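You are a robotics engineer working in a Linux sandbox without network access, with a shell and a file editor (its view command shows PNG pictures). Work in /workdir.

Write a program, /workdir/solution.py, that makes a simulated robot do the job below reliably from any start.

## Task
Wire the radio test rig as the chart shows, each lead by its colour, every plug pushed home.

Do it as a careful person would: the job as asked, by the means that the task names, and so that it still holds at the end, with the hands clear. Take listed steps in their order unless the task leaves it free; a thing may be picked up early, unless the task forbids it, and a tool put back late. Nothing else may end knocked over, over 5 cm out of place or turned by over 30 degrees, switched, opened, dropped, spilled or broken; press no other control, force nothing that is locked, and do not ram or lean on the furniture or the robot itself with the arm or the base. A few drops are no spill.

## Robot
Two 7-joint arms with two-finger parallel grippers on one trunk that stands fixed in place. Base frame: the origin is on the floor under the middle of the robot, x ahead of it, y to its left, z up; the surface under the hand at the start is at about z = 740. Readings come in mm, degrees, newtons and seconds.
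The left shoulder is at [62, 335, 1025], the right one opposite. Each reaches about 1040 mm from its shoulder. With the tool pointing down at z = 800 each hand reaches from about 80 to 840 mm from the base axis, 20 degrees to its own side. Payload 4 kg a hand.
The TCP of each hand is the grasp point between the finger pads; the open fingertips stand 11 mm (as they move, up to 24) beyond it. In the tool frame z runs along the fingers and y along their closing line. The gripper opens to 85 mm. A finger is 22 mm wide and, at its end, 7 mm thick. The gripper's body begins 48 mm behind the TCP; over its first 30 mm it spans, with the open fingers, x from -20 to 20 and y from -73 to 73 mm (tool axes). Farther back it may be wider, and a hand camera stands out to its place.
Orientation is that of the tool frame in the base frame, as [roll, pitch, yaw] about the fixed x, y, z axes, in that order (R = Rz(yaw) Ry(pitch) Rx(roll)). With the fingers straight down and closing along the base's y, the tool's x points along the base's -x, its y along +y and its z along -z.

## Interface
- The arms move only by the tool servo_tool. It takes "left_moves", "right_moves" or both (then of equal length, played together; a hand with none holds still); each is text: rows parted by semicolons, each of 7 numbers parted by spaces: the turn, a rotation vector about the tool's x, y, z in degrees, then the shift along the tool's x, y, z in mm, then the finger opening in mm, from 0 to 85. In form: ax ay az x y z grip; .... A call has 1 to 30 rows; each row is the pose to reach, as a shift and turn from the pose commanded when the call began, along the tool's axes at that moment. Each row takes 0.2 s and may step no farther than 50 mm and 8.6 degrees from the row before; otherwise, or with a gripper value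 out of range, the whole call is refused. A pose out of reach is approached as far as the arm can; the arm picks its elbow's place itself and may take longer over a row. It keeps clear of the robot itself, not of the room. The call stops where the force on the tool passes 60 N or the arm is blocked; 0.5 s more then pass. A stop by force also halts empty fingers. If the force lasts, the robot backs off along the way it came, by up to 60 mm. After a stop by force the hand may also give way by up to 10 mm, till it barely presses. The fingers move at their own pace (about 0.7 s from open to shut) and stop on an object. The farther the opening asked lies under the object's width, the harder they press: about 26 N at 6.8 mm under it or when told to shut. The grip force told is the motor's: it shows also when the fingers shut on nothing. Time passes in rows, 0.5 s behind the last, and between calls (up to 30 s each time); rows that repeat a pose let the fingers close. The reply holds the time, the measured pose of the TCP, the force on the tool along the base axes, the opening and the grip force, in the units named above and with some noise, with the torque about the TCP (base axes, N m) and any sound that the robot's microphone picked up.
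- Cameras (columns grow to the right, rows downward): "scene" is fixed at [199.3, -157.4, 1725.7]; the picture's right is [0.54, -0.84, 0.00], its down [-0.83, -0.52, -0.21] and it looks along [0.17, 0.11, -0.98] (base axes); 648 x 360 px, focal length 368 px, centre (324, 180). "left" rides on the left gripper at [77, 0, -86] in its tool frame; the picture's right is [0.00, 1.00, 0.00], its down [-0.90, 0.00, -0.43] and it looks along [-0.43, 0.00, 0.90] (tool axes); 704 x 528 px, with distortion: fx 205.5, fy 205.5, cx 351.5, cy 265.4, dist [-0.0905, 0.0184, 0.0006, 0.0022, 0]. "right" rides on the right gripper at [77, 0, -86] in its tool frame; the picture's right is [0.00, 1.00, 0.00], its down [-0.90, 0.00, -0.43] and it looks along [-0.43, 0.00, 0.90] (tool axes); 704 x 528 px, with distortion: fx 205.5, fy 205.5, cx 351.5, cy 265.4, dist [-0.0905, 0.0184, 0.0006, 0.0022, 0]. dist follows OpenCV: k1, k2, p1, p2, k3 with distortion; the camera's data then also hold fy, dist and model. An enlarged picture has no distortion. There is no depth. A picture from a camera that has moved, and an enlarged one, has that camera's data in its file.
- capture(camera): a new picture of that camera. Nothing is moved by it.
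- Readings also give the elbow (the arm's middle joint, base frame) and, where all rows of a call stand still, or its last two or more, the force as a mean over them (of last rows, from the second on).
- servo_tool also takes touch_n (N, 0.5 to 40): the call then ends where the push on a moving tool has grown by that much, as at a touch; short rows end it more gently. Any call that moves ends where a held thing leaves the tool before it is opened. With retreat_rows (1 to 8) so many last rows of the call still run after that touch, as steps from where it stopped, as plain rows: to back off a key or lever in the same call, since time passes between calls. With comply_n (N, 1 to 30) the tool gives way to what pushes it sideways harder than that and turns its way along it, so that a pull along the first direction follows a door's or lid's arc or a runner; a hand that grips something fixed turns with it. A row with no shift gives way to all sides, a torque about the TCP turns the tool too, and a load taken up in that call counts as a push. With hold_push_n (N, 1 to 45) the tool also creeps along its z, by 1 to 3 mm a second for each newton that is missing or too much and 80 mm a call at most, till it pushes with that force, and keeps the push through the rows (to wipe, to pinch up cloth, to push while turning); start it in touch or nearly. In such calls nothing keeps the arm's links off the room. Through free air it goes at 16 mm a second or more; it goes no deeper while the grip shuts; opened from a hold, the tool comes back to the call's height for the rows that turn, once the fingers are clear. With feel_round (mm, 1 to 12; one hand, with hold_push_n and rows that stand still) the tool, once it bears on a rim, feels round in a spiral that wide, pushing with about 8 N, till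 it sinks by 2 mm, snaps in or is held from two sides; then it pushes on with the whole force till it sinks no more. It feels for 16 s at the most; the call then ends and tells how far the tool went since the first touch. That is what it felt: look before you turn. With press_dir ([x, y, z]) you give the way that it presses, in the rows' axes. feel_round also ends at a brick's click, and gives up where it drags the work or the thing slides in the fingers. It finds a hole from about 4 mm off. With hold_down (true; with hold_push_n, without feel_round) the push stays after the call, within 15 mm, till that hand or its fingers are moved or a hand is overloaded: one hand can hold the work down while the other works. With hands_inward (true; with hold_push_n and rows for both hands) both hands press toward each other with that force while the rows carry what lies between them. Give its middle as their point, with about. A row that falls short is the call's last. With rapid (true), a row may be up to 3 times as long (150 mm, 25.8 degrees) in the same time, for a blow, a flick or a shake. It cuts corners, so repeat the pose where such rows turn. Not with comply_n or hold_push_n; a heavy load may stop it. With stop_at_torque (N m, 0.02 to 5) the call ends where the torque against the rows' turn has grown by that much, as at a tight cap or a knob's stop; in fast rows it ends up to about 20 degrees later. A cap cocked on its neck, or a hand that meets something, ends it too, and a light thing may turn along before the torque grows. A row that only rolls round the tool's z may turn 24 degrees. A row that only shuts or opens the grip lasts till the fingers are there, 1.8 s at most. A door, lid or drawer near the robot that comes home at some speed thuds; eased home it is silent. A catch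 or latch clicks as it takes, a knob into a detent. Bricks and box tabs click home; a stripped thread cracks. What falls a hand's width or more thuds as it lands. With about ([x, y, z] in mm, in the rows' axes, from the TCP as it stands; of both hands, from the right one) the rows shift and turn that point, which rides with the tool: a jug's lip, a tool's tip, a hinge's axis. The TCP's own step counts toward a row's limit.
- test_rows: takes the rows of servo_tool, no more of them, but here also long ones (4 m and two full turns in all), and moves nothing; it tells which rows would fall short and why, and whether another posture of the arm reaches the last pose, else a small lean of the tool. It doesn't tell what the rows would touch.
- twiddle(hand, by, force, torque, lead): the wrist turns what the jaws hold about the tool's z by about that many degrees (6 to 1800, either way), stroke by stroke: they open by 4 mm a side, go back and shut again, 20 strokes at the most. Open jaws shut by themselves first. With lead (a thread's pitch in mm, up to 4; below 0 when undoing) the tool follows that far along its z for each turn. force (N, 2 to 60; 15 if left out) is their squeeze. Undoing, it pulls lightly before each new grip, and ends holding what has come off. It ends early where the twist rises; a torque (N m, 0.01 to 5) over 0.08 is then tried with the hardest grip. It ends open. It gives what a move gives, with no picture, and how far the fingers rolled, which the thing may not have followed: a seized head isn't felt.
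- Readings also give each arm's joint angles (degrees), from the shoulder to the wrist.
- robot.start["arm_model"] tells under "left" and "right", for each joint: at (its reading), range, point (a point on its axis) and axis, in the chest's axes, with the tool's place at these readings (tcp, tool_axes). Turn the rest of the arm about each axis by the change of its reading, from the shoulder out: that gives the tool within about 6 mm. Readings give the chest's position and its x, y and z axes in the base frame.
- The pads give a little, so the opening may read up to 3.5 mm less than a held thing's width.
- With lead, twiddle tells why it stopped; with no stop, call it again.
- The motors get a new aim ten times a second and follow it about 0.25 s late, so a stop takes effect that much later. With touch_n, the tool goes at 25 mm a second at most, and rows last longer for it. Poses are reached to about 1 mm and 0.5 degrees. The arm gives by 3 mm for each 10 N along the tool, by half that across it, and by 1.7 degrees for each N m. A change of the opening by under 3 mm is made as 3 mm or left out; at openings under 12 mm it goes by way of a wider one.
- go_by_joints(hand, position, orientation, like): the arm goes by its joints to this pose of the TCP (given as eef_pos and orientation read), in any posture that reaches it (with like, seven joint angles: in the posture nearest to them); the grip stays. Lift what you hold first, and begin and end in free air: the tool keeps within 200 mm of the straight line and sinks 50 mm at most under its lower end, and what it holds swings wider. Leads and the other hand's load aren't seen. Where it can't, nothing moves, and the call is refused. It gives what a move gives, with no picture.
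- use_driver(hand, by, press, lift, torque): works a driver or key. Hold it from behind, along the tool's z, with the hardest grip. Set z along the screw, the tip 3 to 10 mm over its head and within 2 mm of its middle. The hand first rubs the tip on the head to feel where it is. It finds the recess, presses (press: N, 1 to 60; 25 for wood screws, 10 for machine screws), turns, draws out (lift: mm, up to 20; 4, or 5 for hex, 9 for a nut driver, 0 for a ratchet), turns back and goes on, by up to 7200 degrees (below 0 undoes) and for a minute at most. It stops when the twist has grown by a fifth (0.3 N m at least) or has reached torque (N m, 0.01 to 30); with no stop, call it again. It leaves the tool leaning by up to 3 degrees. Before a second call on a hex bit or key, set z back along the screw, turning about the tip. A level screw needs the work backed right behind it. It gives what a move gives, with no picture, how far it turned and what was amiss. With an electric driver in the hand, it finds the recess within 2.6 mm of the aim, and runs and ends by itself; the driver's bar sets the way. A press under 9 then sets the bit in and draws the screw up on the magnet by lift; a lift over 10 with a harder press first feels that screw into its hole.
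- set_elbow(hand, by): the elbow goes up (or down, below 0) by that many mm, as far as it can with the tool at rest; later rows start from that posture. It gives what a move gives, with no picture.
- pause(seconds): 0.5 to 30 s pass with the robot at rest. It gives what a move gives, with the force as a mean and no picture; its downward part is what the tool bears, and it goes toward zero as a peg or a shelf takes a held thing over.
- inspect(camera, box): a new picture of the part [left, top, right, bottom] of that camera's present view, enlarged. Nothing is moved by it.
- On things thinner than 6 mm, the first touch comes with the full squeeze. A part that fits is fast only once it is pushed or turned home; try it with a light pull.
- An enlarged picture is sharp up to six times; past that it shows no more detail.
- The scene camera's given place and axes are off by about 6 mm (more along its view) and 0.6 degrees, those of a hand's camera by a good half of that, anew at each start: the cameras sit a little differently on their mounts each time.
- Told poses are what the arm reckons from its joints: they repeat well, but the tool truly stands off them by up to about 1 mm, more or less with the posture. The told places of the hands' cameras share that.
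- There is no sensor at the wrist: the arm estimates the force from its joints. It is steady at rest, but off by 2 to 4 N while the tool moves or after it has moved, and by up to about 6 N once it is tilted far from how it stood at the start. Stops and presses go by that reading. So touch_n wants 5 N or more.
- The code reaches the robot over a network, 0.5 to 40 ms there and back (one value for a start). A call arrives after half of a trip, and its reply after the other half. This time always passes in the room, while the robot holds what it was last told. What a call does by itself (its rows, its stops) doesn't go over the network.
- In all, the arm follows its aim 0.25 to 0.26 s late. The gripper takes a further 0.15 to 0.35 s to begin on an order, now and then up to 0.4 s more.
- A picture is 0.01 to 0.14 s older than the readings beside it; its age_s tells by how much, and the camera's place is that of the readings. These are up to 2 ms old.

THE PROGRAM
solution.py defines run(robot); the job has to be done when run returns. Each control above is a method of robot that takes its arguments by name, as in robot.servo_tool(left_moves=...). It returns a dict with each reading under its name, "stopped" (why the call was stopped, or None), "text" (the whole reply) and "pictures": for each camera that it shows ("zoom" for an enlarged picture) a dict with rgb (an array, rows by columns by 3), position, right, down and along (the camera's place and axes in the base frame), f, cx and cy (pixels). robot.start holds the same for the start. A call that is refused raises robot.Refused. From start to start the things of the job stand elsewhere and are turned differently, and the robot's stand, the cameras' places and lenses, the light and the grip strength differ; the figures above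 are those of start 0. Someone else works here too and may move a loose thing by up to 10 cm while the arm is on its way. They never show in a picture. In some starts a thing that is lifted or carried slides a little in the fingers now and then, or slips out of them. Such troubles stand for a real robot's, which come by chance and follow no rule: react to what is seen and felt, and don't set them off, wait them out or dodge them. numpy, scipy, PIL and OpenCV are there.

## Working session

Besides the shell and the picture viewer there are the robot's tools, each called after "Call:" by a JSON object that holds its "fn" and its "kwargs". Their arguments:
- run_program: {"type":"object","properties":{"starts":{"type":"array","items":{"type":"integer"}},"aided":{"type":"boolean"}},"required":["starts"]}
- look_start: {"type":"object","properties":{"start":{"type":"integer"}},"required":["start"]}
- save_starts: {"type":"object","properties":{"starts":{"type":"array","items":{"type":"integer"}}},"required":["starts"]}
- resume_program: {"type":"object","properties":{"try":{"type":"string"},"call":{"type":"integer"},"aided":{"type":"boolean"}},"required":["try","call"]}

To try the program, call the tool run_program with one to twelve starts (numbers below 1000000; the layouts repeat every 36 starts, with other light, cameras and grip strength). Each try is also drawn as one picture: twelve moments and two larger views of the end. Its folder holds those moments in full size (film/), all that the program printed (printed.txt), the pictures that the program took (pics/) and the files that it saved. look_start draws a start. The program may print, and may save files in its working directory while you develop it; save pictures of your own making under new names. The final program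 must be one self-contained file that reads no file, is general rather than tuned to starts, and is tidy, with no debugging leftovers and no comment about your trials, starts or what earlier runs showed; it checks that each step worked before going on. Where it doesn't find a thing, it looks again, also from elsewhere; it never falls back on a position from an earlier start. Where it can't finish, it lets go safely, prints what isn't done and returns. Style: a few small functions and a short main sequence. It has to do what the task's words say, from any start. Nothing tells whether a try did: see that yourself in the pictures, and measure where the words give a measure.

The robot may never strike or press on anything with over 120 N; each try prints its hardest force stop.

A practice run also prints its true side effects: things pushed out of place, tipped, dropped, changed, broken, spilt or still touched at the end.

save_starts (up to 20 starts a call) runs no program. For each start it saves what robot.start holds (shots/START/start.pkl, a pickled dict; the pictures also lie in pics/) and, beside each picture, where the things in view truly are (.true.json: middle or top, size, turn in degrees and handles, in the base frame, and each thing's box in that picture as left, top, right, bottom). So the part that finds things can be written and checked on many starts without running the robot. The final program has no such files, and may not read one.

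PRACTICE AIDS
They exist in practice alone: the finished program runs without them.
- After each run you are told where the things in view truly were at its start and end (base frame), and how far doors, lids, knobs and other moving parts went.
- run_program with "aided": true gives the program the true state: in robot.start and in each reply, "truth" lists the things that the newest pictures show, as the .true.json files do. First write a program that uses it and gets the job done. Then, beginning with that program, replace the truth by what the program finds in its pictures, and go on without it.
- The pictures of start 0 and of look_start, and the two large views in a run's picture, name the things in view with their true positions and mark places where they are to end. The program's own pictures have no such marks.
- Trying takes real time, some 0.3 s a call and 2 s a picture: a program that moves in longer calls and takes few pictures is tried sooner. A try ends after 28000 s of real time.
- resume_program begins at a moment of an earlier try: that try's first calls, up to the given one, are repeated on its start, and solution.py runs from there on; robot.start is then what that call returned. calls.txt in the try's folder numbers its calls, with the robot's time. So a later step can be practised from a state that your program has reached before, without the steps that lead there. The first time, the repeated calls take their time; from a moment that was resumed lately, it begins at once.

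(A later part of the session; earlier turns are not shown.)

View /workdir/v/a.png

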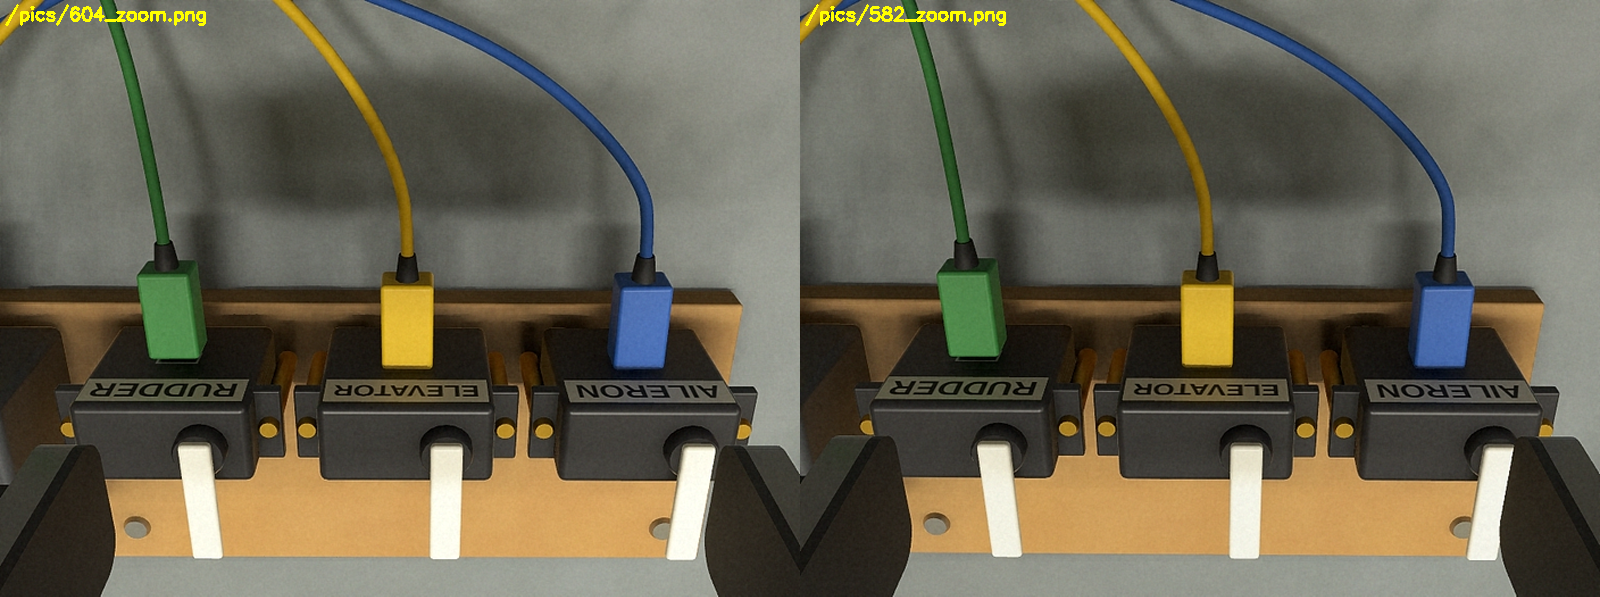

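```bash
cd /workdir && wc -l src/*.py && cat src/d_work.py
```

```text
  250 src/a_core.py
  103 src/b_rig.py
  165 src/c_plugs.py
  517 src/d_work.py
   31 src/dev.py
 1066 total
# ---------------------------------------------------------------- surveying the bench

CHART = {"1": "yellow", "2": "blue", "3": "white", "4": "green", "5": "red", "6": "orange",
         "ELEVATOR": "yellow", "AILERON": "blue", "THROTTLE": "white", "RUDDER": "green", "BATTERY": "red", "GEAR": "orange"}
BENCH_DEPTH = 270.0         # from the sockets to the bench's front edge
BENCH_HALF = 315.0          # how far to each side of the rig's middle the bench is free
LOOP_DEPTH = 175.0          # how far from the sockets a plugged lead reaches
Plug = namedtuple("Plug", "colour frame cable under")


def mosaic(tiles, rig):
    """Enlarged views from one place, joined into one picture of the bench that looks straight down."""
    corner, down, right = rig([30, 360, -SOCKET_HEIGHT]), -rig.axes[:, 0], -rig.axes[:, 1]
    rgb = np.max([tile.flatten(corner, down / 2, right / 2, (680, 1440)) for tile in tiles], axis=0)
    f, cx, cy = 2 * (tiles[0].camera.at - corner) @ np.c_[UP, right, down]
    return View(dict(rgb=rgb, f=f, cx=cx, cy=cy, position=tiles[0].camera.at, right=right, down=down, along=-UP))


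def middle_of(frame):
    return frame([-PLUG_LENGTH / 2, 0, 0])


class Bench:
    """What one look from above shows: the sockets that are still open and the loose plugs for them."""

    def __init__(self, view, rig, plugged):
        self.view, self.rig, self.masks = view, rig, colour_masks(view)
        self.todo = [name for name in CHART if name not in plugged or not self.occupied(name)]
        beside_rig = np.arange(len(view.rgb))[:, None] > view.pixels(rig([-10, 0, -SOCKET_HEIGHT]))[1]
        self.masks = {name: mask * beside_rig for name, mask in self.masks.items()}
        self.things = sum(self.masks.values()).clip(0, 1)
        self.plugs, wanted = [], Counter(CHART[name] for name in self.todo)
        spots = [(score, colour, frame) for colour in wanted for score, frame in spot_plugs(view, self.masks, colour)]
        for score, colour, frame in sorted(spots, key=lambda spot: -spot[0]):
            known = any(np.linalg.norm(middle_of(frame) - middle_of(plug.frame)) < 9 for plug in self.plugs)
            if score > 0.6 and not known and len(self.lead(colour)) < wanted[colour]:
                self.add_plug(colour, frame)
        self.lost = [colour for colour in wanted if self.anchors(colour) and not self.lead(colour)]
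        logsurvey(view, self.plugs)

    def occupied(self, name):
        changes = lattice([-1, 0, 1], [-2, 0, 2], [0], [0], [0], [0])
        return likeness(self.view, self.masks, CHART[name], socket_at(self.rig, name), changes).max() > 0.35

    def trace(self, colour, frame, steps):
        cable = trace_cable(self.view, self.masks, colour, frame, steps)
        return cable[np.cumprod(self.rig.local(cable)[:, 0] > -BENCH_DEPTH) > 0]

    def add_plug(self, colour, frame):
        frame, fit = fit_plug([self.view], frame, [3, 3, 0, 0, 0, 10])
        cable = self.trace(colour, frame, 33)
        if fit > 0.35 and len(cable) > 1 and self.share(colour, cable[:16]) > 0.15:
            self.plugs.append(Plug(colour, frame, cable, lying_over(self.view, self.masks, colour, frame, cable)))
        if fit > 0.33: log('  seen', colour, fit, self.rig.local(frame.at)[:2].round(0), round(frame.yaw), set(self.plugs[-1].under) if self.plugs and self.plugs[-1].frame is frame else 'no')

    def share(self, colour, points):
        return self.view.sample(self.masks[colour], points[None]).mean()

    def lead(self, colour):
        return [plug for plug in self.plugs if plug.colour == colour]

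    def anchors(self, colour):
        """The sockets in which this lead already sits."""
        return [socket_at(self.rig, name) for name in CHART if CHART[name] == colour and name not in self.todo]

    def buried(self, plug):
        """How far from the sockets the last cable lies on this plug's lead, as far as plugged leads reach; else 0."""
        depths = [-self.rig.local(point)[0] for points in plug.under.values() for point in points]
        return max([depth for depth in depths if max(depth, -self.rig.local(plug.frame.at)[0]) < LOOP_DEPTH], default=0)

    def clutter(self, frame, along, across):
        """The share of the bench that isn't bare at these places along and across the frame."""
        return self.view.sample(self.things, frame(lattice(along, across, [0]))[None]).mean()


def survey(hand, plugged):
    """Look the bench over, and again from other places while plugs are missing."""
    poses = [hand.rig @ Frame([x, y * hand.sign, 240], upright())
             for x, y in ((-130, 0), (-160, 110), (-160, -90), (-130, 200), (-190, 50), (-190, 200))]
    benches = []
    for pose in [pose for pose in poses if hand.reaches(pose)][:3]:
        hand.move(pose, grip=85, step=45, rest=2)
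        tiles = [hand.look(hand.rig @ offset(x, y, -SOCKET_HEIGHT), [90, 190, 0]) for x in (-55, -225) for y in (-175, 175)]
        benches.append(Bench(mosaic(tiles, hand.rig), hand.rig, plugged))
        if len(benches[-1].plugs) == len(benches[-1].todo):
            break
    return min(benches, key=lambda bench: len(bench.todo) - len(bench.plugs))


# ---------------------------------------------------------------- choosing what to do next

def span_of(colour):
    """The middle between this lead's two sockets, and half their distance."""
    low, high = sorted(SOCKETS[name] for name in CHART if CHART[name] == colour)
    return (low + high) / 2, (high - low) / 2


def loop_of(colour, rig):
    """The corners of the ground that this lead will cover once it is plugged in."""
    middle, half = span_of(colour)
    corners = [(20, half + 15), (-55, half + 15), (half / 2 - 190, 35)]
    return rig([(x, middle + side * y, 0) for x, y in corners for side in (-1, 1)])


def within(points, frame):
    """Whether a plug lies on the ground that these points span."""
    hull = cv2.convexHull(np.float32(points[:, :2]))
    return any(cv2.pointPolygonTest(hull, tuple(frame([x, 0, 0])[:2]), False) > 0 for x in (8, -28))


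def harm(bench, first, second):
    """What it costs to plug in the first lead while the second is still loose."""
    loop = loop_of(first, bench.rig)
    path = np.concatenate([loop] + [plug.cable for plug in bench.lead(first)])
    pinned = any(second in plug.under for plug in bench.lead(first))
    buried = sum(within(loop, plug.frame) for plug in bench.lead(second))
    swept = sum(within(path, plug.frame) for plug in bench.lead(second))
    return 20 * pinned + 2 * buried + swept


def lead_order(bench):
    """The leads that are begun, then the others in the least harmful order."""
    colours = sorted({plug.colour for plug in bench.plugs})
    costs = {pair: harm(bench, *pair) for pair in permutations(colours, 2)}
    order = min(permutations(colours), key=lambda order: sum(costs[pair] for pair in combinations(order, 2)))
    log('  order', order, sum(costs[pair] for pair in combinations(order, 2)))
    return sorted(order, key=lambda colour: not bench.anchors(colour))


def crowded(bench, plug):
    """Whether another plug, or the raised end of a seated lead, is where the fingers must go."""
    others = [(other.frame, 28) for other in bench.plugs if other is not plug]
    others += [(socket_at(bench.rig, name), 55) for name in CHART if name not in bench.todo]
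    shapes = [frame(lattice(range(-length, 9, 3), [-6, 0, 6], [0])) for frame, length in others]
    return any((np.abs(plug.frame.local(shape) + [14, 0, 0])[:, :2] < [13, 17]).all(1).any() for shape in shapes)


def tries(tried, plug):
    """How often the plug has been tackled where it lies now."""
    return sum(other.colour == plug.colour and np.linalg.norm(other.frame.at - plug.frame.at) < 8 for other in tried)


def next_job(bench, colour, tried):
    """Which plug of this lead goes to which socket: by a short way that leads away from the other plug."""
    def cost(plug, name):
        socket = socket_at(bench.rig, name).at
        across = any((socket[1] - mate.frame.at[1]) * np.sign(plug.frame.at[1] - mate.frame.at[1]) < 25
                     for mate in bench.lead(colour) if mate is not plug)
        return np.linalg.norm(plug.frame.at - socket) + 90 * across + 150 * crowded(bench, plug) + 60 * tries(tried, plug)
    return min(((plug, name) for plug in bench.lead(colour) for name in bench.todo if CHART[name] == colour), key=lambda job: cost(*job))


def free_place(bench, plug, earlier):
    """A bare place for the plug, behind whatever buries it and clear of the loops that the earlier leads will make."""
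    heading = turn(plug.frame.yaw - np.clip(plug.frame.yaw - bench.rig.yaw, -60, 60))
    nearest, loops = max(70, bench.buried(plug) + 20), [loop_of(colour, bench.rig) for colour in earlier]

    def cost(frame):
        x, y, _ = bench.rig.local(frame.at)
        shift = np.linalg.norm(frame.at - plug.frame.at)
        aside = np.linalg.norm(plug.cable - frame([-30, 0, 0]), axis=1).min()
        taut = any(np.linalg.norm(frame.at - anchor.at) > 220 for anchor in bench.anchors(plug.colour))
        barred = shift < 30 or not nearest < -x < BENCH_DEPTH - 55 or abs(y) > BENCH_HALF - 25
        in_the_way = sum(within(loop, frame @ offset(10)) / 3 ** k for k, loop in enumerate(loops))
        return (2000 * barred + 1000 * (taut + in_the_way) + shift + 2 * aside + abs(y - span_of(plug.colour)[0]) / 2
                + 700 * bench.clutter(frame, range(-32, 14, 2), np.r_[-22:-4, 5:23]))
    return min((Frame(plug.frame.at + shift, heading) for shift in lattice(range(-200, 81, 10), range(-80, 81, 10), [0])), key=cost)


def to_be_moved(bench, plug, later, tried):
    """The plug that has to be pulled elsewhere before this one is taken, if any."""
    for own in sorted(bench.lead(plug.colour), key=lambda own: -own.frame.at[0]):
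        if bench.buried(own) and tries(tried, own) < 2 or crowded(bench, own) and not tries(tried, own):
            return own
    if tries(tried, plug) % 3 != 2 if crowded(bench, plug) else tries(tried, plug) % 2:
        return plug
    for other in bench.plugs:
        if other.colour in later and within(loop_of(plug.colour, bench.rig), other.frame) and not tries(tried, other):
            if bench.anchors(plug.colour) or plug.colour not in other.under:
                return other


# ---------------------------------------------------------------- handling plugs

HOVER = 50.0                # how far above the bench a plug is carried
STANDOFF = 20.0             # how far before its socket a plug is lined up
OPENING = 17.0
LEANS = (8, 14, 2, 20, -4, 26, -10)     # of the fingers on a plug, the best first


def pinch(frame, lean, clearance):
    """The tool's pose with the fingertips at the frame's origin, but no lower than this above the bench."""
    axes = frame.axes @ upright(0, lean)
    lowest = frame.at[2] - 11 * abs(axes[2, 0])
    return Frame(frame.at - FINGERTIP * axes[:, 2] + max(0.0, BENCH_Z + clearance - lowest) * UP, axes)


def grasp(plug, lean):
    return pinch(plug @ offset(-14 + 0.45 * min(lean, 0), 0, -1), lean, 1.5)


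def let_go(hand):
    hand.move(grip=OPENING)
    hand.rise(100)


def holds_on(bench, colour, cable):
    """The places where a cable can be pinched: their count along it, their frames and how cluttered they are."""
    for k in range(3, len(cable) - 2):
        frame = Frame(cable[k] - 5 * UP, turn(np.degrees(np.arctan2(*(cable[k - 2] - cable[k + 2])[1::-1]))))
        if abs(bench.rig.local(frame.at)[1]) < BENCH_HALF:
            yield k, frame, bench.clutter(frame, range(-12, 13), np.r_[-16:-3, 4:17]) - bench.share(colour, cable[k - 2:k + 3]) / 2


def pull(hands, colour, strokes):
    """Pinch a cable and pull it along the bench, by the cheapest of the strokes (cost, start, end)."""
    if not strokes:
        raise Trouble(f"the {colour} cable can't be pulled")
    _, *spots = min(strokes, key=lambda stroke: stroke[0])
    if spots[0].axes[0, 0] + spots[1].axes[0, 0] < 0:
        spots = [spot @ Frame([0, 0, 0], turn(180)) for spot in spots]

    def route(_, lean):
        start, end = pinch(spots[0], lean, -0.3), pinch(spots[1], lean - 15 * np.sign(spots[1].axes[0, 0]), 5)
        return [start.moved(HOVER * UP), start, end, end.moved(HOVER * UP)]
    hand, lean = choose_hand(hands, (0, -10, 10, -20), route)
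    above, start, end, _ = route(hand, lean)
    log('  pull', hand.side, lean, hand.rig.local([f.at for f in spots])[:, :2].round(0).ravel(), [round(f.yaw) for f in spots], hand.text.split('\n')[0])
    hand.go(above, grip=13)
    hand.go(start.moved(12 * UP), rest=1, touch_n=10)
    hand.move(start, step=3, touch_n=8)
    hand.move(grip=0, rest=1)
    log('  shut', hand.width, hand.pose.at - start.at)
    if hand.width > CABLE + 1:
        raise Trouble("the fingers did not close on the cable alone")
    if not hand.move(hand.pose.moved(6 * UP), end, step=5, touch_n=10):
        hand.move(hand.pose.toward(start.moved(6 * UP), 0.3), step=5)       # a taut cable would cling to a finger
        raise Trouble(f"the {colour} cable is caught")
    let_go(hand)


def drag(hands, bench, plug, goal):
    """Pull a plug toward the goal by its own cable, taken behind whatever buries it."""
    change, best = goal @ plug.frame.inverse(), np.clip(-plug.frame.local(goal.at)[0] / 5, 6, 20)
    strokes = []
    for k, start, cost in holds_on(bench, plug.colour, plug.cable[:32]):
        cost += abs(k - best) / 200 + (-bench.rig.local(start.at)[0] < bench.buried(plug) + 10)
        for share in (1, 0.8, 0.6, 0.4, 0.2):
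            end = start.toward(change @ start, share)
            slack = [CABLE_LENGTH - 5 * k - np.linalg.norm(end.at - anchor([-30, 0, 0])) for anchor in bench.anchors(plug.colour)]
            if bench.rig.local(end.at)[0] > -BENCH_DEPTH - 15 and min(slack, default=50) > 40:
                strokes.append((cost + (1 - share) / 10, start, end))
    log('DRAG', plug.colour, round(bench.buried(plug)), bench.rig.local(plug.frame.at)[:2].round(0), bench.rig.local(goal.at)[:2].round(0))
    pull(hands, plug.colour, strokes)


def haul_in(hands, bench, colour):
    """Swing a lead round the socket that it sits in, to bring its other plug out of hiding or up over the bench's edge."""
    anchor = bench.anchors(colour)[0]
    strokes = []
    for k, start, cost in holds_on(bench, colour, bench.trace(colour, anchor, 46)):
        for angle in (-60, 60):
            end = anchor @ Frame([-30, 0, 0], turn(angle)) @ offset(30) @ anchor.inverse() @ start
            x, y, _ = bench.rig.local(end.at)
            if -BENCH_DEPTH < x < -60 and abs(y) < BENCH_HALF - 25:
                strokes.append((cost - k / 100 + bench.clutter(end, range(-60, 61, 3), range(-60, 61, 3)), start, end))
    log('HAUL', colour)
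    pull(hands, colour, strokes)


def look_closely(hand, plug, lean):
    """The plug's exact pose, from two sides, for it may lie raised or tilted, and whether it stands on its narrow side."""
    above = grasp(plug.frame, lean).moved(HOVER * UP)
    sides = [above.moved(plug.frame.axes @ [0, y, 20]) for y in (-80, 80)]
    views = []
    for pose in min(sides, key=lambda side: abs(side.at[1] - hand.rig.at[1]) + 1000 * (not hand.reaches(side))), above:
        hand.go(pose, grip=OPENING, rest=2)
        views.append(hand.look(plug.frame @ offset(-11, 0, 5), [32, 32, 12]))
    changes = scatter(6000, [14, 12, 13, 0, 0, 15]) + [0, 0, 10, 0, 0, 0]
    seen = [(view, colour_masks(view)) for view in views]
    scores = np.mean([likeness(view, masks, plug.colour, plug.frame, changes) for view, masks in seen], axis=0)
    rough = shifted(plug.frame, np.median(changes[np.argsort(-scores)[:8]], axis=0))
    free, free_fit = fit_plug(views, rough, [3, 2, 4, 20, 15, 8])
    flat, flat_fit = fit_plug(views, plug.frame, [4, 4, 0, 0, 0, 8])
    edge, edge_fit = fit_plug(views, rough @ Frame([0, 0, 0], turn(roll=90)), [4, 4, 4, 15, 10, 10])
    log('  close', scores.max(), 'free', free_fit, fr(plug.frame.inverse() @ free), 'flat', flat_fit, fr(plug.frame.inverse() @ flat), 'edge', edge_fit)
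    logviews('close', views, plug=plug.frame, frame=free)
    fit, frame = max((free_fit, free), (flat_fit + 0.02, flat), (edge_fit, edge), key=lambda entry: entry[0])
    if fit < 0.3 or scores.max() < 0.45:
        raise Trouble(f"the {plug.colour} plug is no longer where it lay")
    if any(covered(view, masks, plug.colour, frame) for view, masks in seen):
        raise Trouble(f"a cable lies on the {plug.colour} plug")
    return Frame(frame.at, turn(frame.yaw, -np.degrees(np.arcsin(frame.axes[2, 0])))), frame is edge


def see_held(hand, held):
    """Where the plug now sits in the fingers, and the view that showed it."""
    if hand.width < PLUG_WIDTH - 2:
        raise Trouble("the plug has slipped out")
    view = hand.look(hand.pose @ held, [25, 25, 5])
    tool = view.told @ hand.mount.inverse()
    frame, fit = fit_plug([view], tool @ held, [6, 2, 0, 0, 15, 0])
    log('  held', fit, fr((tool @ held).inverse() @ frame), 'w', hand.width)
    if fit < 0.33:
        raise Trouble("the plug has slipped")
    return tool.inverse() @ frame, view


def close_on(hand, pose, width):
    """Go gently to the pose along the fingers and shut them. Tells whether they hold something of this width."""
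    if not (hand.move(pose @ offset(z=-16), rest=1, touch_n=10) and hand.move(pose, step=5, touch_n=8)):
        return False
    hand.move(grip=0, rest=1)
    log('  grip', hand.width, hand.force, hand.pose.at - pose.at)
    return abs(hand.width - width) < 1.5


def pick(hand, frame, lean):
    """Take the plug, draw its nose from under whatever lies on it, and lift it. Gives its pose in the tool's frame."""
    pose = grasp(frame, lean)
    if not close_on(hand, pose, PLUG_WIDTH):
        raise Trouble("the fingers did not close on the plug alone")
    held = see_held(hand, pose.inverse() @ frame)[0]
    back = pose.moved(-14 * frame.axes[:, 0] + 3 * UP)
    hand.go(pose.moved(3 * UP), back, back.moved((BENCH_Z + HOVER - frame.at[2]) * UP), step=15)
    return held


def meeting(hand, roll):
    """Where a plug changes hands, rolled toward this hand's side."""
    return hand.rig @ Frame([min(-40, 570 - hand.rig.at[0]), 0, 70], turn(roll=-roll * hand.sign))


def hand_over(hands, frame, lean):
    """The other hand lifts a plug that stands on its narrow side by its nose, and the hand at work takes it from there.

    Gives its pose in the tool's frame."""
    taker = hands[0]
    place = taker.rig.inverse() @ frame

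    def nose(plug):
        return pinch(plug @ offset(14, 0, -4), 0, 1.5)
    take_over(hands, hands[1])
    giver, _ = choose_hand(hands, [0], lambda hand, _: [nose(hand.rig @ place @ offset(z=z)) for z in (HOVER, 0)])
    log('OVER', giver.side, taker.side, fr(place))
    giver.go(nose(giver.rig @ place @ offset(z=HOVER)), grip=OPENING)
    if not close_on(giver, nose(giver.rig @ place), NOSE_HEIGHT):
        raise Trouble("the fingers did not close on the nose alone")
    giver.go(giver.pose.moved(HOVER * UP), nose(meeting(giver, 0)), step=15)
    if giver is taker:
        raise Trouble("the plug had to be brought to where both hands reach it")
    giver.go(nose(meeting(giver, 45)), step=15)
    pose = grasp(meeting(taker, 45), lean)
    taken = taker.move(pose @ offset(z=-100), pose @ offset(z=-40), grip=OPENING + 5) and close_on(taker, pose, PLUG_WIDTH)
    log('  met', taken, giver.force, giver.elbow, giver.joints.round(0), taker.elbow, taker.joints.round(0))
    hands[:] = (taker, giver) if taken else (giver, taker)
    hands[1].move(grip=OPENING + 5)
    hands[1].move(hands[1].pose @ offset(z=-100), step=15)
    hands[1].park()
    hands[0].go(grasp(meeting(hands[0], 0), lean), step=15)
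    return see_held(hands[0], pose.inverse() @ meeting(taker, 45))[0]


def way_over(start, end, anchors):
    """Poses that arch over the lead's other plug, so that the slack sweeps nothing along."""
    poses = []
    for anchor in anchors:
        for share in (0.2, 0.4, 0.6, 0.8, 1.0):
            pose = start.toward(end, share)
            room = np.sqrt(max(200 ** 2 - np.sum((pose.at - anchor([-20, 0, 0]))[:2] ** 2), 0)) - 25
            poses.append(pose.moved(np.clip(room, 0, abs(end.at[1] - start.at[1]) * 0.7) * UP))
    return poses + [end]


def push_home(hand, held, socket):
    """Push the held plug into the socket, feeling round for it if need be. Tells whether it snapped in."""
    for feel in (False, True, True):
        held, view = see_held(hand, held)
        spot, score = spot_socket(view, socket, 3)
        home = socket @ offset(y=socket.local(spot)[1] * (score > 0.6)) @ held.inverse()
        log('  socket', score, socket.local(spot), hand.force)
        along = socket.axes[:, 0]
        hand.go(home.moved(-10 * along), step=5, rest=1)
        if feel:
            hand.move(rest=1, hold_push_n=25, feel_round=3, press_dir=held.axes[:, 0].tolist())
        else:
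            hand.move(home.moved(9 * along), home, step=2.5, touch_n=22)
        log('  push', feel, "snap" in hand.text, socket.local((hand.pose @ held).at), hand.force)
        if "snap" in hand.text:
            return True
        hand.go(home.moved(-STANDOFF * along), step=5, rest=2)
    return False


def plug_in(hands, bench, plug, name):
    def route(hand, lean):
        take, put = grasp(plug.frame, lean), grasp(socket_at(hand.rig, name) @ offset(10), lean)
        return [take.moved(HOVER * UP), take, take.moved(HOVER * UP), put.moved(30 * UP), put]
    hand, lean = choose_hand(hands, LEANS, route)
    log('PLAN', plug.colour, name, hand.side, lean, hand.text.split('\n')[0])
    frame, on_edge = look_closely(hand, plug, lean)
    held = hand_over(hands, frame, lean) if on_edge else pick(hand, frame, lean)
    socket = socket_at(hand.rig, name)
    ready = socket @ offset(-STANDOFF) @ held.inverse()
    mates = bench.anchors(plug.colour) + [mate.frame for mate in bench.lead(plug.colour) if mate is not plug]
    arch = way_over(hand.pose, ready.moved(25 * UP), [] if bench.buried(plug) else mates[:1])
    hand.go(*filter(hand.reaches, arch[:-1]), arch[-1], step=25)
    log('  carried', hand.force, 'arch', round(max(p.at[2] for p in arch) - arch[-1].at[2]))
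    hand.go(ready, step=10, rest=2)
    if not push_home(hand, held, socket):
        raise Trouble("the plug did not go home")
    let_go(hand)


def lay_down(hand):
    """Let go of whatever the hand holds, close over the bench and clear of the rig."""
    if hand.grip == 0 and hand.width > 1:
        tip = hand.rig.local(hand.pose([0, 0, FINGERTIP]))
        if tip[2] > 12 - SOCKET_HEIGHT:
            back = hand.pose.moved(hand.rig.axes @ [min(0, -95 - tip[0]), 0, 0])
            hand.move(back, back.moved((8 - SOCKET_HEIGHT - tip[2]) * UP), step=5, touch_n=8)
    let_go(hand)


def standing_proud(hands, group):
    """Look closely at this group of sockets; gives those whose plugs stand out or lie askew."""
    def route(hand, lean):
        return [hand.eyeing(group_at(hand.rig, group)([-12, 0, 0]), upright(hand.rig.yaw, lean), 200)]
    hand, lean = choose_hand(hands, (0, 10, -10, 20), route)
    hand.go(*route(hand, lean), grip=85, rest=2)
    view = hand.look(group_at(hand.rig, group) @ offset(-15), [25, 85, 5])
    sockets = {name: socket_at(hand.rig, name) for name in group}
    depths = {name: socket.local(fit_plug([view], socket @ offset(-3), [5, 2, 0, 0, 0, 6])[0].at)[0] for name, socket in sockets.items()}
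    log('  final', {k: round(float(v), 2) for k, v in depths.items()})
    return [name for name in group if depths[name] < max(-1.2, max(depths.values()) - 0.6)]


def press_home(hands, name):
    """Take a plug that sits in its socket and push it all the way in."""
    def route(hand, lean):
        pose = grasp(socket_at(hand.rig, name), lean)
        return [pose.moved(35 * UP), pose]
    hand, lean = choose_hand(hands, LEANS, route)
    above, pose = route(hand, lean)
    log('PRESS', name, hand.side, lean)
    hand.go(above, grip=OPENING)
    hand.go(pose, step=5, touch_n=8)
    hand.move(grip=0, rest=1)
    hand.move(pose.moved(9 * hand.rig.axes[:, 0]), step=2.5, touch_n=22)
    log('  pressed', hand.width, hand.rig.local(hand.pose.at) - hand.rig.local(pose.at), hand.force, 'snap' in hand.text)
    let_go(hand)


# ---------------------------------------------------------------- the job

ROUNDS = 70


def mend(hands, bench, todo, mended):
    """Press home a plug that stands out, or haul in one that is out of sight. Tells whether there was one."""
    proud = [name for name in todo if name not in bench.todo and mended[name] < 2]
    lost = [colour for colour in bench.lost if mended[colour] < 4]
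    mended.update((proud + lost)[:1])
    if proud:
        press_home(hands, proud[0])
    elif lost:
        haul_in(hands, bench, lost[0])
    return bool(proud or lost)


def advance(hands, bench, plugged, tried):
    """Plug in the next plug, or first pull one out of the way. Tells whether there was one."""
    order = lead_order(bench)
    jobs = [job for job in (next_job(bench, colour, tried) for colour in order) if tries(tried, job[0]) < 6]
    if not jobs:
        return False
    plug, name = min(jobs, key=lambda job: tries(tried, job[0]) // 3)
    order = order[order.index(plug.colour):]
    moved = to_be_moved(bench, plug, order[1:], tried)
    tried.append(moved or plug)
    if moved:
        drag(hands, bench, moved, free_place(bench, moved, order[:order.index(moved.colour)]))
    else:
        plug_in(hands, bench, plug, name)
        plugged.add(name)
    return True


def wire_up(hands):
    """Look and act in turns until all plugs are seen to be home. Gives the sockets where that isn't so."""
    plugged, tried, mended, todo = PLUGGED, [], Counter(), list(CHART)
    for _ in range(ROUNDS):
        try:
            bench = survey(hands[0], plugged)
            todo = bench.todo or [name for group in GROUPS for name in standing_proud(hands, group)]
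            if not (mend(hands, bench, todo, mended) or advance(hands, bench, plugged, tried)):
                break
        except (Trouble, hands[0].robot.Refused) as trouble:
            log('TROUBLE', trouble)
            lay_down(hands[0])
            take_over(hands, hands[1])
    return todo


def run(robot):
    hands = [Hand(robot, "left"), Hand(robot, "right")]
    try:
        for hand in hands:
            hand.flip_wrist()
        rig = find_rig(hands)
        for hand in hands[::-1]:
            hand.rig = rig = calibrate(take_over(hands, hand), rig)
        todo = wire_up(hands)
        print("Not plugged in: " + ", ".join(todo) if todo else "All twelve plugs are home.")
        hands[0].park()
    except (Trouble, robot.Refused) as trouble:
        print("The wiring is not finished:", trouble)
```

```bash
cd /workdir && cat src/a_core.py && cat build.sh final.py resume.py lg.sh
```

```text
"""Wire the radio test rig as its chart shows, with the hands' cameras as the only eyes."""
from collections import Counter, namedtuple
from itertools import combinations, permutations

import cv2
import numpy as np
from scipy.optimize import least_squares
from scipy.spatial.transform import Rotation

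UP = np.array([0.0, 0.0, 1.0])
BENCH_Z = 740.0

# The rig's frame: origin amid the sockets on their front plane, x into them, y left, z up.
SOCKETS = {"AILERON": 230.0, "ELEVATOR": 175.0, "RUDDER": 120.0,
           "1": 67.5, "2": 40.5, "3": 13.5, "4": -13.5, "5": -40.5, "6": -67.5,
           "THROTTLE": -120.0, "GEAR": -175.0, "BATTERY": -230.0}
RECEIVER = tuple("123456")
GROUPS = (("AILERON", "ELEVATOR", "RUDDER"), RECEIVER, ("THROTTLE", "GEAR", "BATTERY"))
SOCKET_HEIGHT = 27.0
RECEIVER_HEIGHT = 46.0

FINGERTIP = 24.5            # from the TCP, along the tool, with the fingers nearly shut
WRIST = 310.0               # from the TCP back to the wrist's middle
UPPER_ARM, FOREARM = 421.0, 314.0
REACH = (255.0, 705.0)      # comfortable span from the shoulder to the wrist
CROSSING = {"left": 150.0, "right": 170.0}      # how far each hand may go to the side of the parked arm
# Postures in which the hands may turn far both ways, with both elbows to the left, off the wall.
POSTURES = {"left": [-15, 10, -30, 95, -168, -80, -20], "right": [35, 20, 55, 90, 160, -80, 20]}


class Trouble(Exception):
    """A step did not work out."""


# ---------------------------------------------------------------- geometry

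def turn(yaw=0.0, pitch=0.0, roll=0.0):
    return Rotation.from_euler("xyz", [roll, pitch, yaw], degrees=True).as_matrix()


def upright(yaw=0.0, lean=0.0, roll=0.0):
    """Tool axes with the fingers down, leaning toward the heading, and the camera behind them."""
    return turn(yaw, -lean, roll) @ np.diag([-1.0, 1.0, -1.0])


class Frame:
    """A place and its axes (the columns of a matrix)."""

    def __init__(self, at, axes):
        self.at, self.axes = np.array(at, float), np.array(axes, float)

    def __call__(self, points):
        return self.at + np.asarray(points, float) @ self.axes.T

    def __matmul__(self, other):
        return Frame(self(other.at), self.axes @ other.axes)

    def local(self, points):
        return (np.asarray(points, float) - self.at) @ self.axes

    def inverse(self):
        return Frame(self.local(np.zeros(3)), self.axes.T)

    def moved(self, shift):
        return Frame(self.at + shift, self.axes)

    def nudged(self, change):
        """This frame after a shift (mm) and a turn (degrees) along its own axes."""
        return self @ Frame(change[:3], Rotation.from_rotvec(change[3:], degrees=True).as_matrix())

    def toward(self, other, share):
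        """The frame that lies this share of the way to the other."""
        change = self.inverse() @ other
        return self.nudged(share * np.r_[change.at, Rotation.from_matrix(change.axes).as_rotvec(degrees=True)])

    @property
    def yaw(self):
        return np.degrees(np.arctan2(self.axes[1, 0], self.axes[0, 0]))


def offset(x=0.0, y=0.0, z=0.0):
    return Frame([x, y, z], np.eye(3))


def lattice(*values):
    return np.stack(np.meshgrid(*values, indexing="ij"), -1).reshape(-1, len(values)).astype(float)


class View:
    """A picture with its camera, whose told place is corrected by the given error."""

    def __init__(self, picture, error=np.zeros(6)):
        self.rgb, self.f = picture["rgb"], picture["f"]
        self.centre = np.array([picture["cx"], picture["cy"]])
        self.radial = picture.get("dist", (0.0, 0.0))[:2]
        axes = np.array([picture["right"], picture["down"], picture["along"]]).T
        self.told = Frame(picture["position"], Rotation.from_matrix(axes).as_matrix())
        self.camera = self.told.nudged(error)

    def pixels(self, points):
        ahead = self.camera.local(points)
        flat = ahead[..., :2] / np.maximum(ahead[..., 2:], 1.0)
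        r2 = flat[..., :1] ** 2 + flat[..., 1:] ** 2
        return self.centre + self.f * flat * (1 + self.radial[0] * r2 + self.radial[1] * r2 ** 2)

    def scale_at(self, point):
        return self.f / self.camera.local(point)[2]

    def on_level(self, pixel, z):
        """Where the pixel's ray meets the level z (for enlarged pictures, which have no distortion)."""
        ray = self.camera.axes @ np.r_[(pixel - self.centre) / self.f, 1]
        return self.camera.at + ray * (z - self.camera.at[2]) / ray[2]

    def sample(self, image, points):
        """The values of an image of this view at a table of points."""
        return cv2.remap(image, self.pixels(points).astype(np.float32), None, cv2.INTER_LINEAR)

    def flatten(self, origin, down, right, shape):
        """The picture as it falls on a plane: origin is the first pixel, down and right are its steps."""
        rows, columns = np.mgrid[:shape[0], :shape[1]]
        return self.sample(self.rgb, origin + rows[..., None] * down + columns[..., None] * right)


# ---------------------------------------------------------------- hands

class Hand:
    """One arm: keeps its last readings and its camera's mounting error."""

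    def __init__(self, robot, side):
        self.robot, self.side, self.sign = robot, side, 1 if side == "left" else -1
        self.model = robot.start["arm_model"][side]
        self.shoulder = np.add(robot.start["chest position"], self.model["point"][1])
        self.read(robot.start)
        self.grip = 85.0
        self.wide = View(robot.start["pictures"][side])
        self.mount = self.pose.inverse() @ self.wide.told
        self.error, self.rig = np.zeros(6), None
        self.home = Frame([400, 320 * self.sign, 1050], upright())

    def read(self, reply):
        roll, pitch, yaw = reply[self.side + "_orientation"]
        self.pose = Frame(reply[self.side + "_eef_pos"], turn(yaw, pitch, roll))
        self.width = reply[self.side + "_grip_width"]
        self.force = np.array(reply[self.side + "_wrist_force"])
        self.joints = np.array(reply[self.side + "_joint angles"])
        self.elbow = np.array(reply[self.side + "_elbow"])
        self.stopped, self.text = reply["stopped"], reply["text"]

    def reaches(self, pose):
        """Whether the arm has this pose with its elbow bent and its wrist not straight."""
        arm = pose([0, 0, -WRIST]) - self.shoulder
        span = np.linalg.norm(arm)
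        if not REACH[0] < span < REACH[1] or self.sign * pose.at[1] < -CROSSING[self.side]:
            return False
        forearm_dip = np.arccos((span ** 2 + FOREARM ** 2 - UPPER_ARM ** 2) / (2 * span * FOREARM)) - np.arcsin(arm[2] / span)
        tool_dip = np.arctan2(-pose.axes[2, 2], pose.axes[:2, 2] @ arm[:2] / np.linalg.norm(arm[:2]))
        return np.degrees(tool_dip - forearm_dip) > 12

    def rows(self, poses):
        steps = [self.pose.inverse() @ pose for pose in poses]
        rows = [[*Rotation.from_matrix(step.axes).as_rotvec(degrees=True), *step.at, self.grip] for step in steps]
        return {self.side + "_moves": "; ".join(" ".join(f"{value:.3f}" for value in row) for row in rows)}

    def can_do(self, *poses):
        return "every row is in reach" in self.robot.test_rows(**self.rows(poses))["text"]

    def move(self, *poses, grip=None, step=35.0, rest=0, **options):
        """Go through the poses in straight lines, step mm a row. Tells whether nothing stopped the hand."""
        self.grip = self.grip if grip is None else grip
        path = [self.pose]
        for pose in poses:
            start = path[-1]
            spin = np.degrees(Rotation.from_matrix(start.axes.T @ pose.axes).magnitude())
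            count = int(max(np.linalg.norm(pose.at - start.at) / step, spin / 8)) + 1
            path += [start.toward(pose, k / count) for k in range(1, count + 1)]
        path = (path[1:] or path) + path[-1:] * rest
        for first in range(0, len(path), 30):
            part = path[first:first + 30]
            self.read(self.robot.servo_tool(**self.rows(part), **options))
            logmove(self, part[-1])
            if self.stopped or "out of reach" in self.text:
                return False
        return True

    def go(self, *poses, **options):
        if not self.move(*poses, **options):
            raise Trouble(f"the {self.side} hand did not get to its place")

    def rise(self, height):
        self.move(self.pose.moved(max(0.0, BENCH_Z + height - self.pose.at[2]) * UP), step=20, rest=1)

    def pose_at(self, joints):
        pose = Frame(self.model["tcp"], np.transpose(self.model["tool_axes"]))
        for k in reversed(range(7)):
            spin = np.multiply(self.model["axis"][k], joints[k] - self.model["at"][k])
            spin = Rotation.from_rotvec(spin, degrees=True).as_matrix()
            pose = Frame(self.model["point"][k] - spin @ self.model["point"][k], spin) @ pose
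        return pose.moved(self.robot.start["chest position"])

    def swing(self, joints, pose=None):
        pose = pose or self.pose_at(joints)
        angles = Rotation.from_matrix(pose.axes).as_euler("xyz", degrees=True)
        self.read(self.robot.go_by_joints(hand=self.side, position=pose.at.tolist(),
                                          orientation=angles.tolist(), like=joints))

    def flip_wrist(self):
        """Go from the starting posture to the working one, by way of a straight wrist."""
        roll, way = float(np.sign(self.model["at"][6])), -self.sign
        self.swing([15, -10, 15, 100, 0, 8, 160 * roll])
        self.swing([15, -10, 15, 100, 150 * way, -8, 10 * way * roll])
        self.swing(POSTURES[self.side], self.home)

    def park(self):
        self.move(self.pose.moved(max(0.0, BENCH_Z + 170 - self.pose.at[2]) * UP), self.home, step=45)
        if np.abs(self.joints - POSTURES[self.side]).max() > 45:
            log('   reposture', self.side, self.joints.round(0))
            self.swing(POSTURES[self.side], self.home)

    def look(self, frame, half):
        """An enlarged view of the box that reaches half (x, y, z) around the frame's origin."""
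        corners = frame(lattice([-1, 1], [-1, 1], [-1, 1]) * half)
        self.wide.camera = (self.pose @ self.mount).nudged(self.error)
        pixels = self.wide.pixels(corners)
        size = np.array(self.wide.rgb.shape[1::-1])
        span = size * np.clip((np.ptp(pixels, axis=0) / size).max(), 1 / 6, 0.9)
        low = np.clip((pixels.min(0) + pixels.max(0) - span) / 2, 0, size - span)
        box = [int(value) for value in (*low, *(low + span))]
        return View(self.robot.inspect(camera=self.side, box=box)["pictures"]["zoom"], self.error)

    def eyeing(self, point, axes, distance):
        """The pose with these axes from which the camera has the point straight ahead."""
        return Frame(point - axes @ self.mount([0, 0, distance]), axes)



def take_over(hands, hand):
    """Make this hand the first of the two, the one at work, and park the other."""
    if hands[0] is not hand:
        hands[0].park()
        hands.reverse()
    return hand


def choose_hand(hands, leans, route):
    """A hand and a lean with which all the poses of route(hand, lean) are in reach; that hand takes over."""
    for lean, hand in [(lean, hand) for lean in leans for hand in hands]:
        poses = route(hand, lean)
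        if all(map(hand.reaches, poses)) and take_over(hands, hand).can_do(*poses):
            return hand, lean
    raise Trouble("no hand reaches there")
cd /workdir; python3 - <<'PY'
parts=[open('src/'+n).read().rstrip()+'\n\n\n' for n in ('a_core.py','b_rig.py','c_plugs.py','d_work.py','dev.py')]
open('solution.py','w').write(''.join(parts)); open('lib.py','w').write(''.join(parts))
PY
python3 -c "import solution"
import re
t=''.join(open('src/'+n).read().strip('\n')+'\n\n\n' for n in ('a_core.py','b_rig.py','c_plugs.py','d_work.py'))
t=''.join(l for l in t.splitlines(True) if not re.match(r'\s*(if [^:]*: )?log\w*\(',l))
t=t.replace('= PLUGGED,','= set(),').replace('except (Trouble, hands[0].robot.Refused) as trouble:','except (Trouble, hands[0].robot.Refused):')
t=t.replace('        self.elbow = np.array(reply[self.side + "_elbow"])\n','').replace('        self.force = np.array(reply[self.side + "_wrist_force"])\n','')
t=re.sub(r'\n{4,}','\n\n\n',t).rstrip()+'\n'
open('solution.py','w').write(t)
# builds solution.py for resume_program: python3 resume.py ROUNDS
import sys,pickle,os
os.system('sh build.sh')
m=pickle.load(open('shots/0/start.pkl','rb'))['arm_model']
import json,numpy as np
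open('solution.py','a').write('''
MODEL = %s
ROUNDS = %s
class Proxy:
    def __init__(self, robot):
        self._r = robot
        self.start = dict(robot.pause(seconds=0.5), arm_model=MODEL)
        self.start["pictures"] = {s: robot.capture(camera=s)["pictures"][s] for s in ("left", "right")}
    def __getattr__(self, n):
        return getattr(self._r, n)
_run = run
def run(robot):
    Hand.flip_wrist = Hand.park
    PLUGGED.update(CHART)
    _run(Proxy(robot))
''' % (repr(json.loads(json.dumps(m,default=lambda a:np.asarray(a).tolist()))),sys.argv[1]))
import re
cal={s:([float(v) for v in e.split()],[float(v) for v in a.split()],float(y)) for s,e,a,y in re.findall(r'calibrated (\w+) \[(.*?)\] \[(.*?)\] (\S+)',open(f'runs/{sys.argv[2]}/log.txt').read())}
open('solution.py','a').write('''
CAL = %r
def find_rig(hands): return None
def calibrate(hand, rig):
    e, at, yaw = CAL[hand.side]
    hand.error = np.array(e)
    return Frame(at, turn(yaw))
''' % cal)
grep -E "^(survey|HAUL|OVER|PRESS|DRAG|PLAN|TROUBLE|   mv|NOTE|  push True|  push False False)" runs/$1/log.txt | sed -E 's/time_s: [0-9.]+//; s/  +/ /g; s/\(right hand\)|\(left hand\)//; s/the force on the tool changed by as much as/touch/; s/(left|right) hand out of reach, approached as far as the arm can/OOR/; s/PLAN ([a-z])[a-z]+ ([A-Z0-9]{1,3})[A-Z]* ([lr])[a-z]+ /\1>\2 \3/; s/survey /#/; s/ \[[-0-9. ]+\]$//; s/TROUBLE the (fingers |plug )?/!!/; s/mv (l|r)[a-z]+ [0-9.]+ \[[-0-9. ]+\]/mv/; s/DRAG ([a-z])[a-z]+ ([0-9]+)/DRAG \1\2/; s/\. / /g; s/\.\]/]/g' | cut -c1-${2:-110} | tr '\n' ' ' | sed 's/  */ /g'; echo
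```

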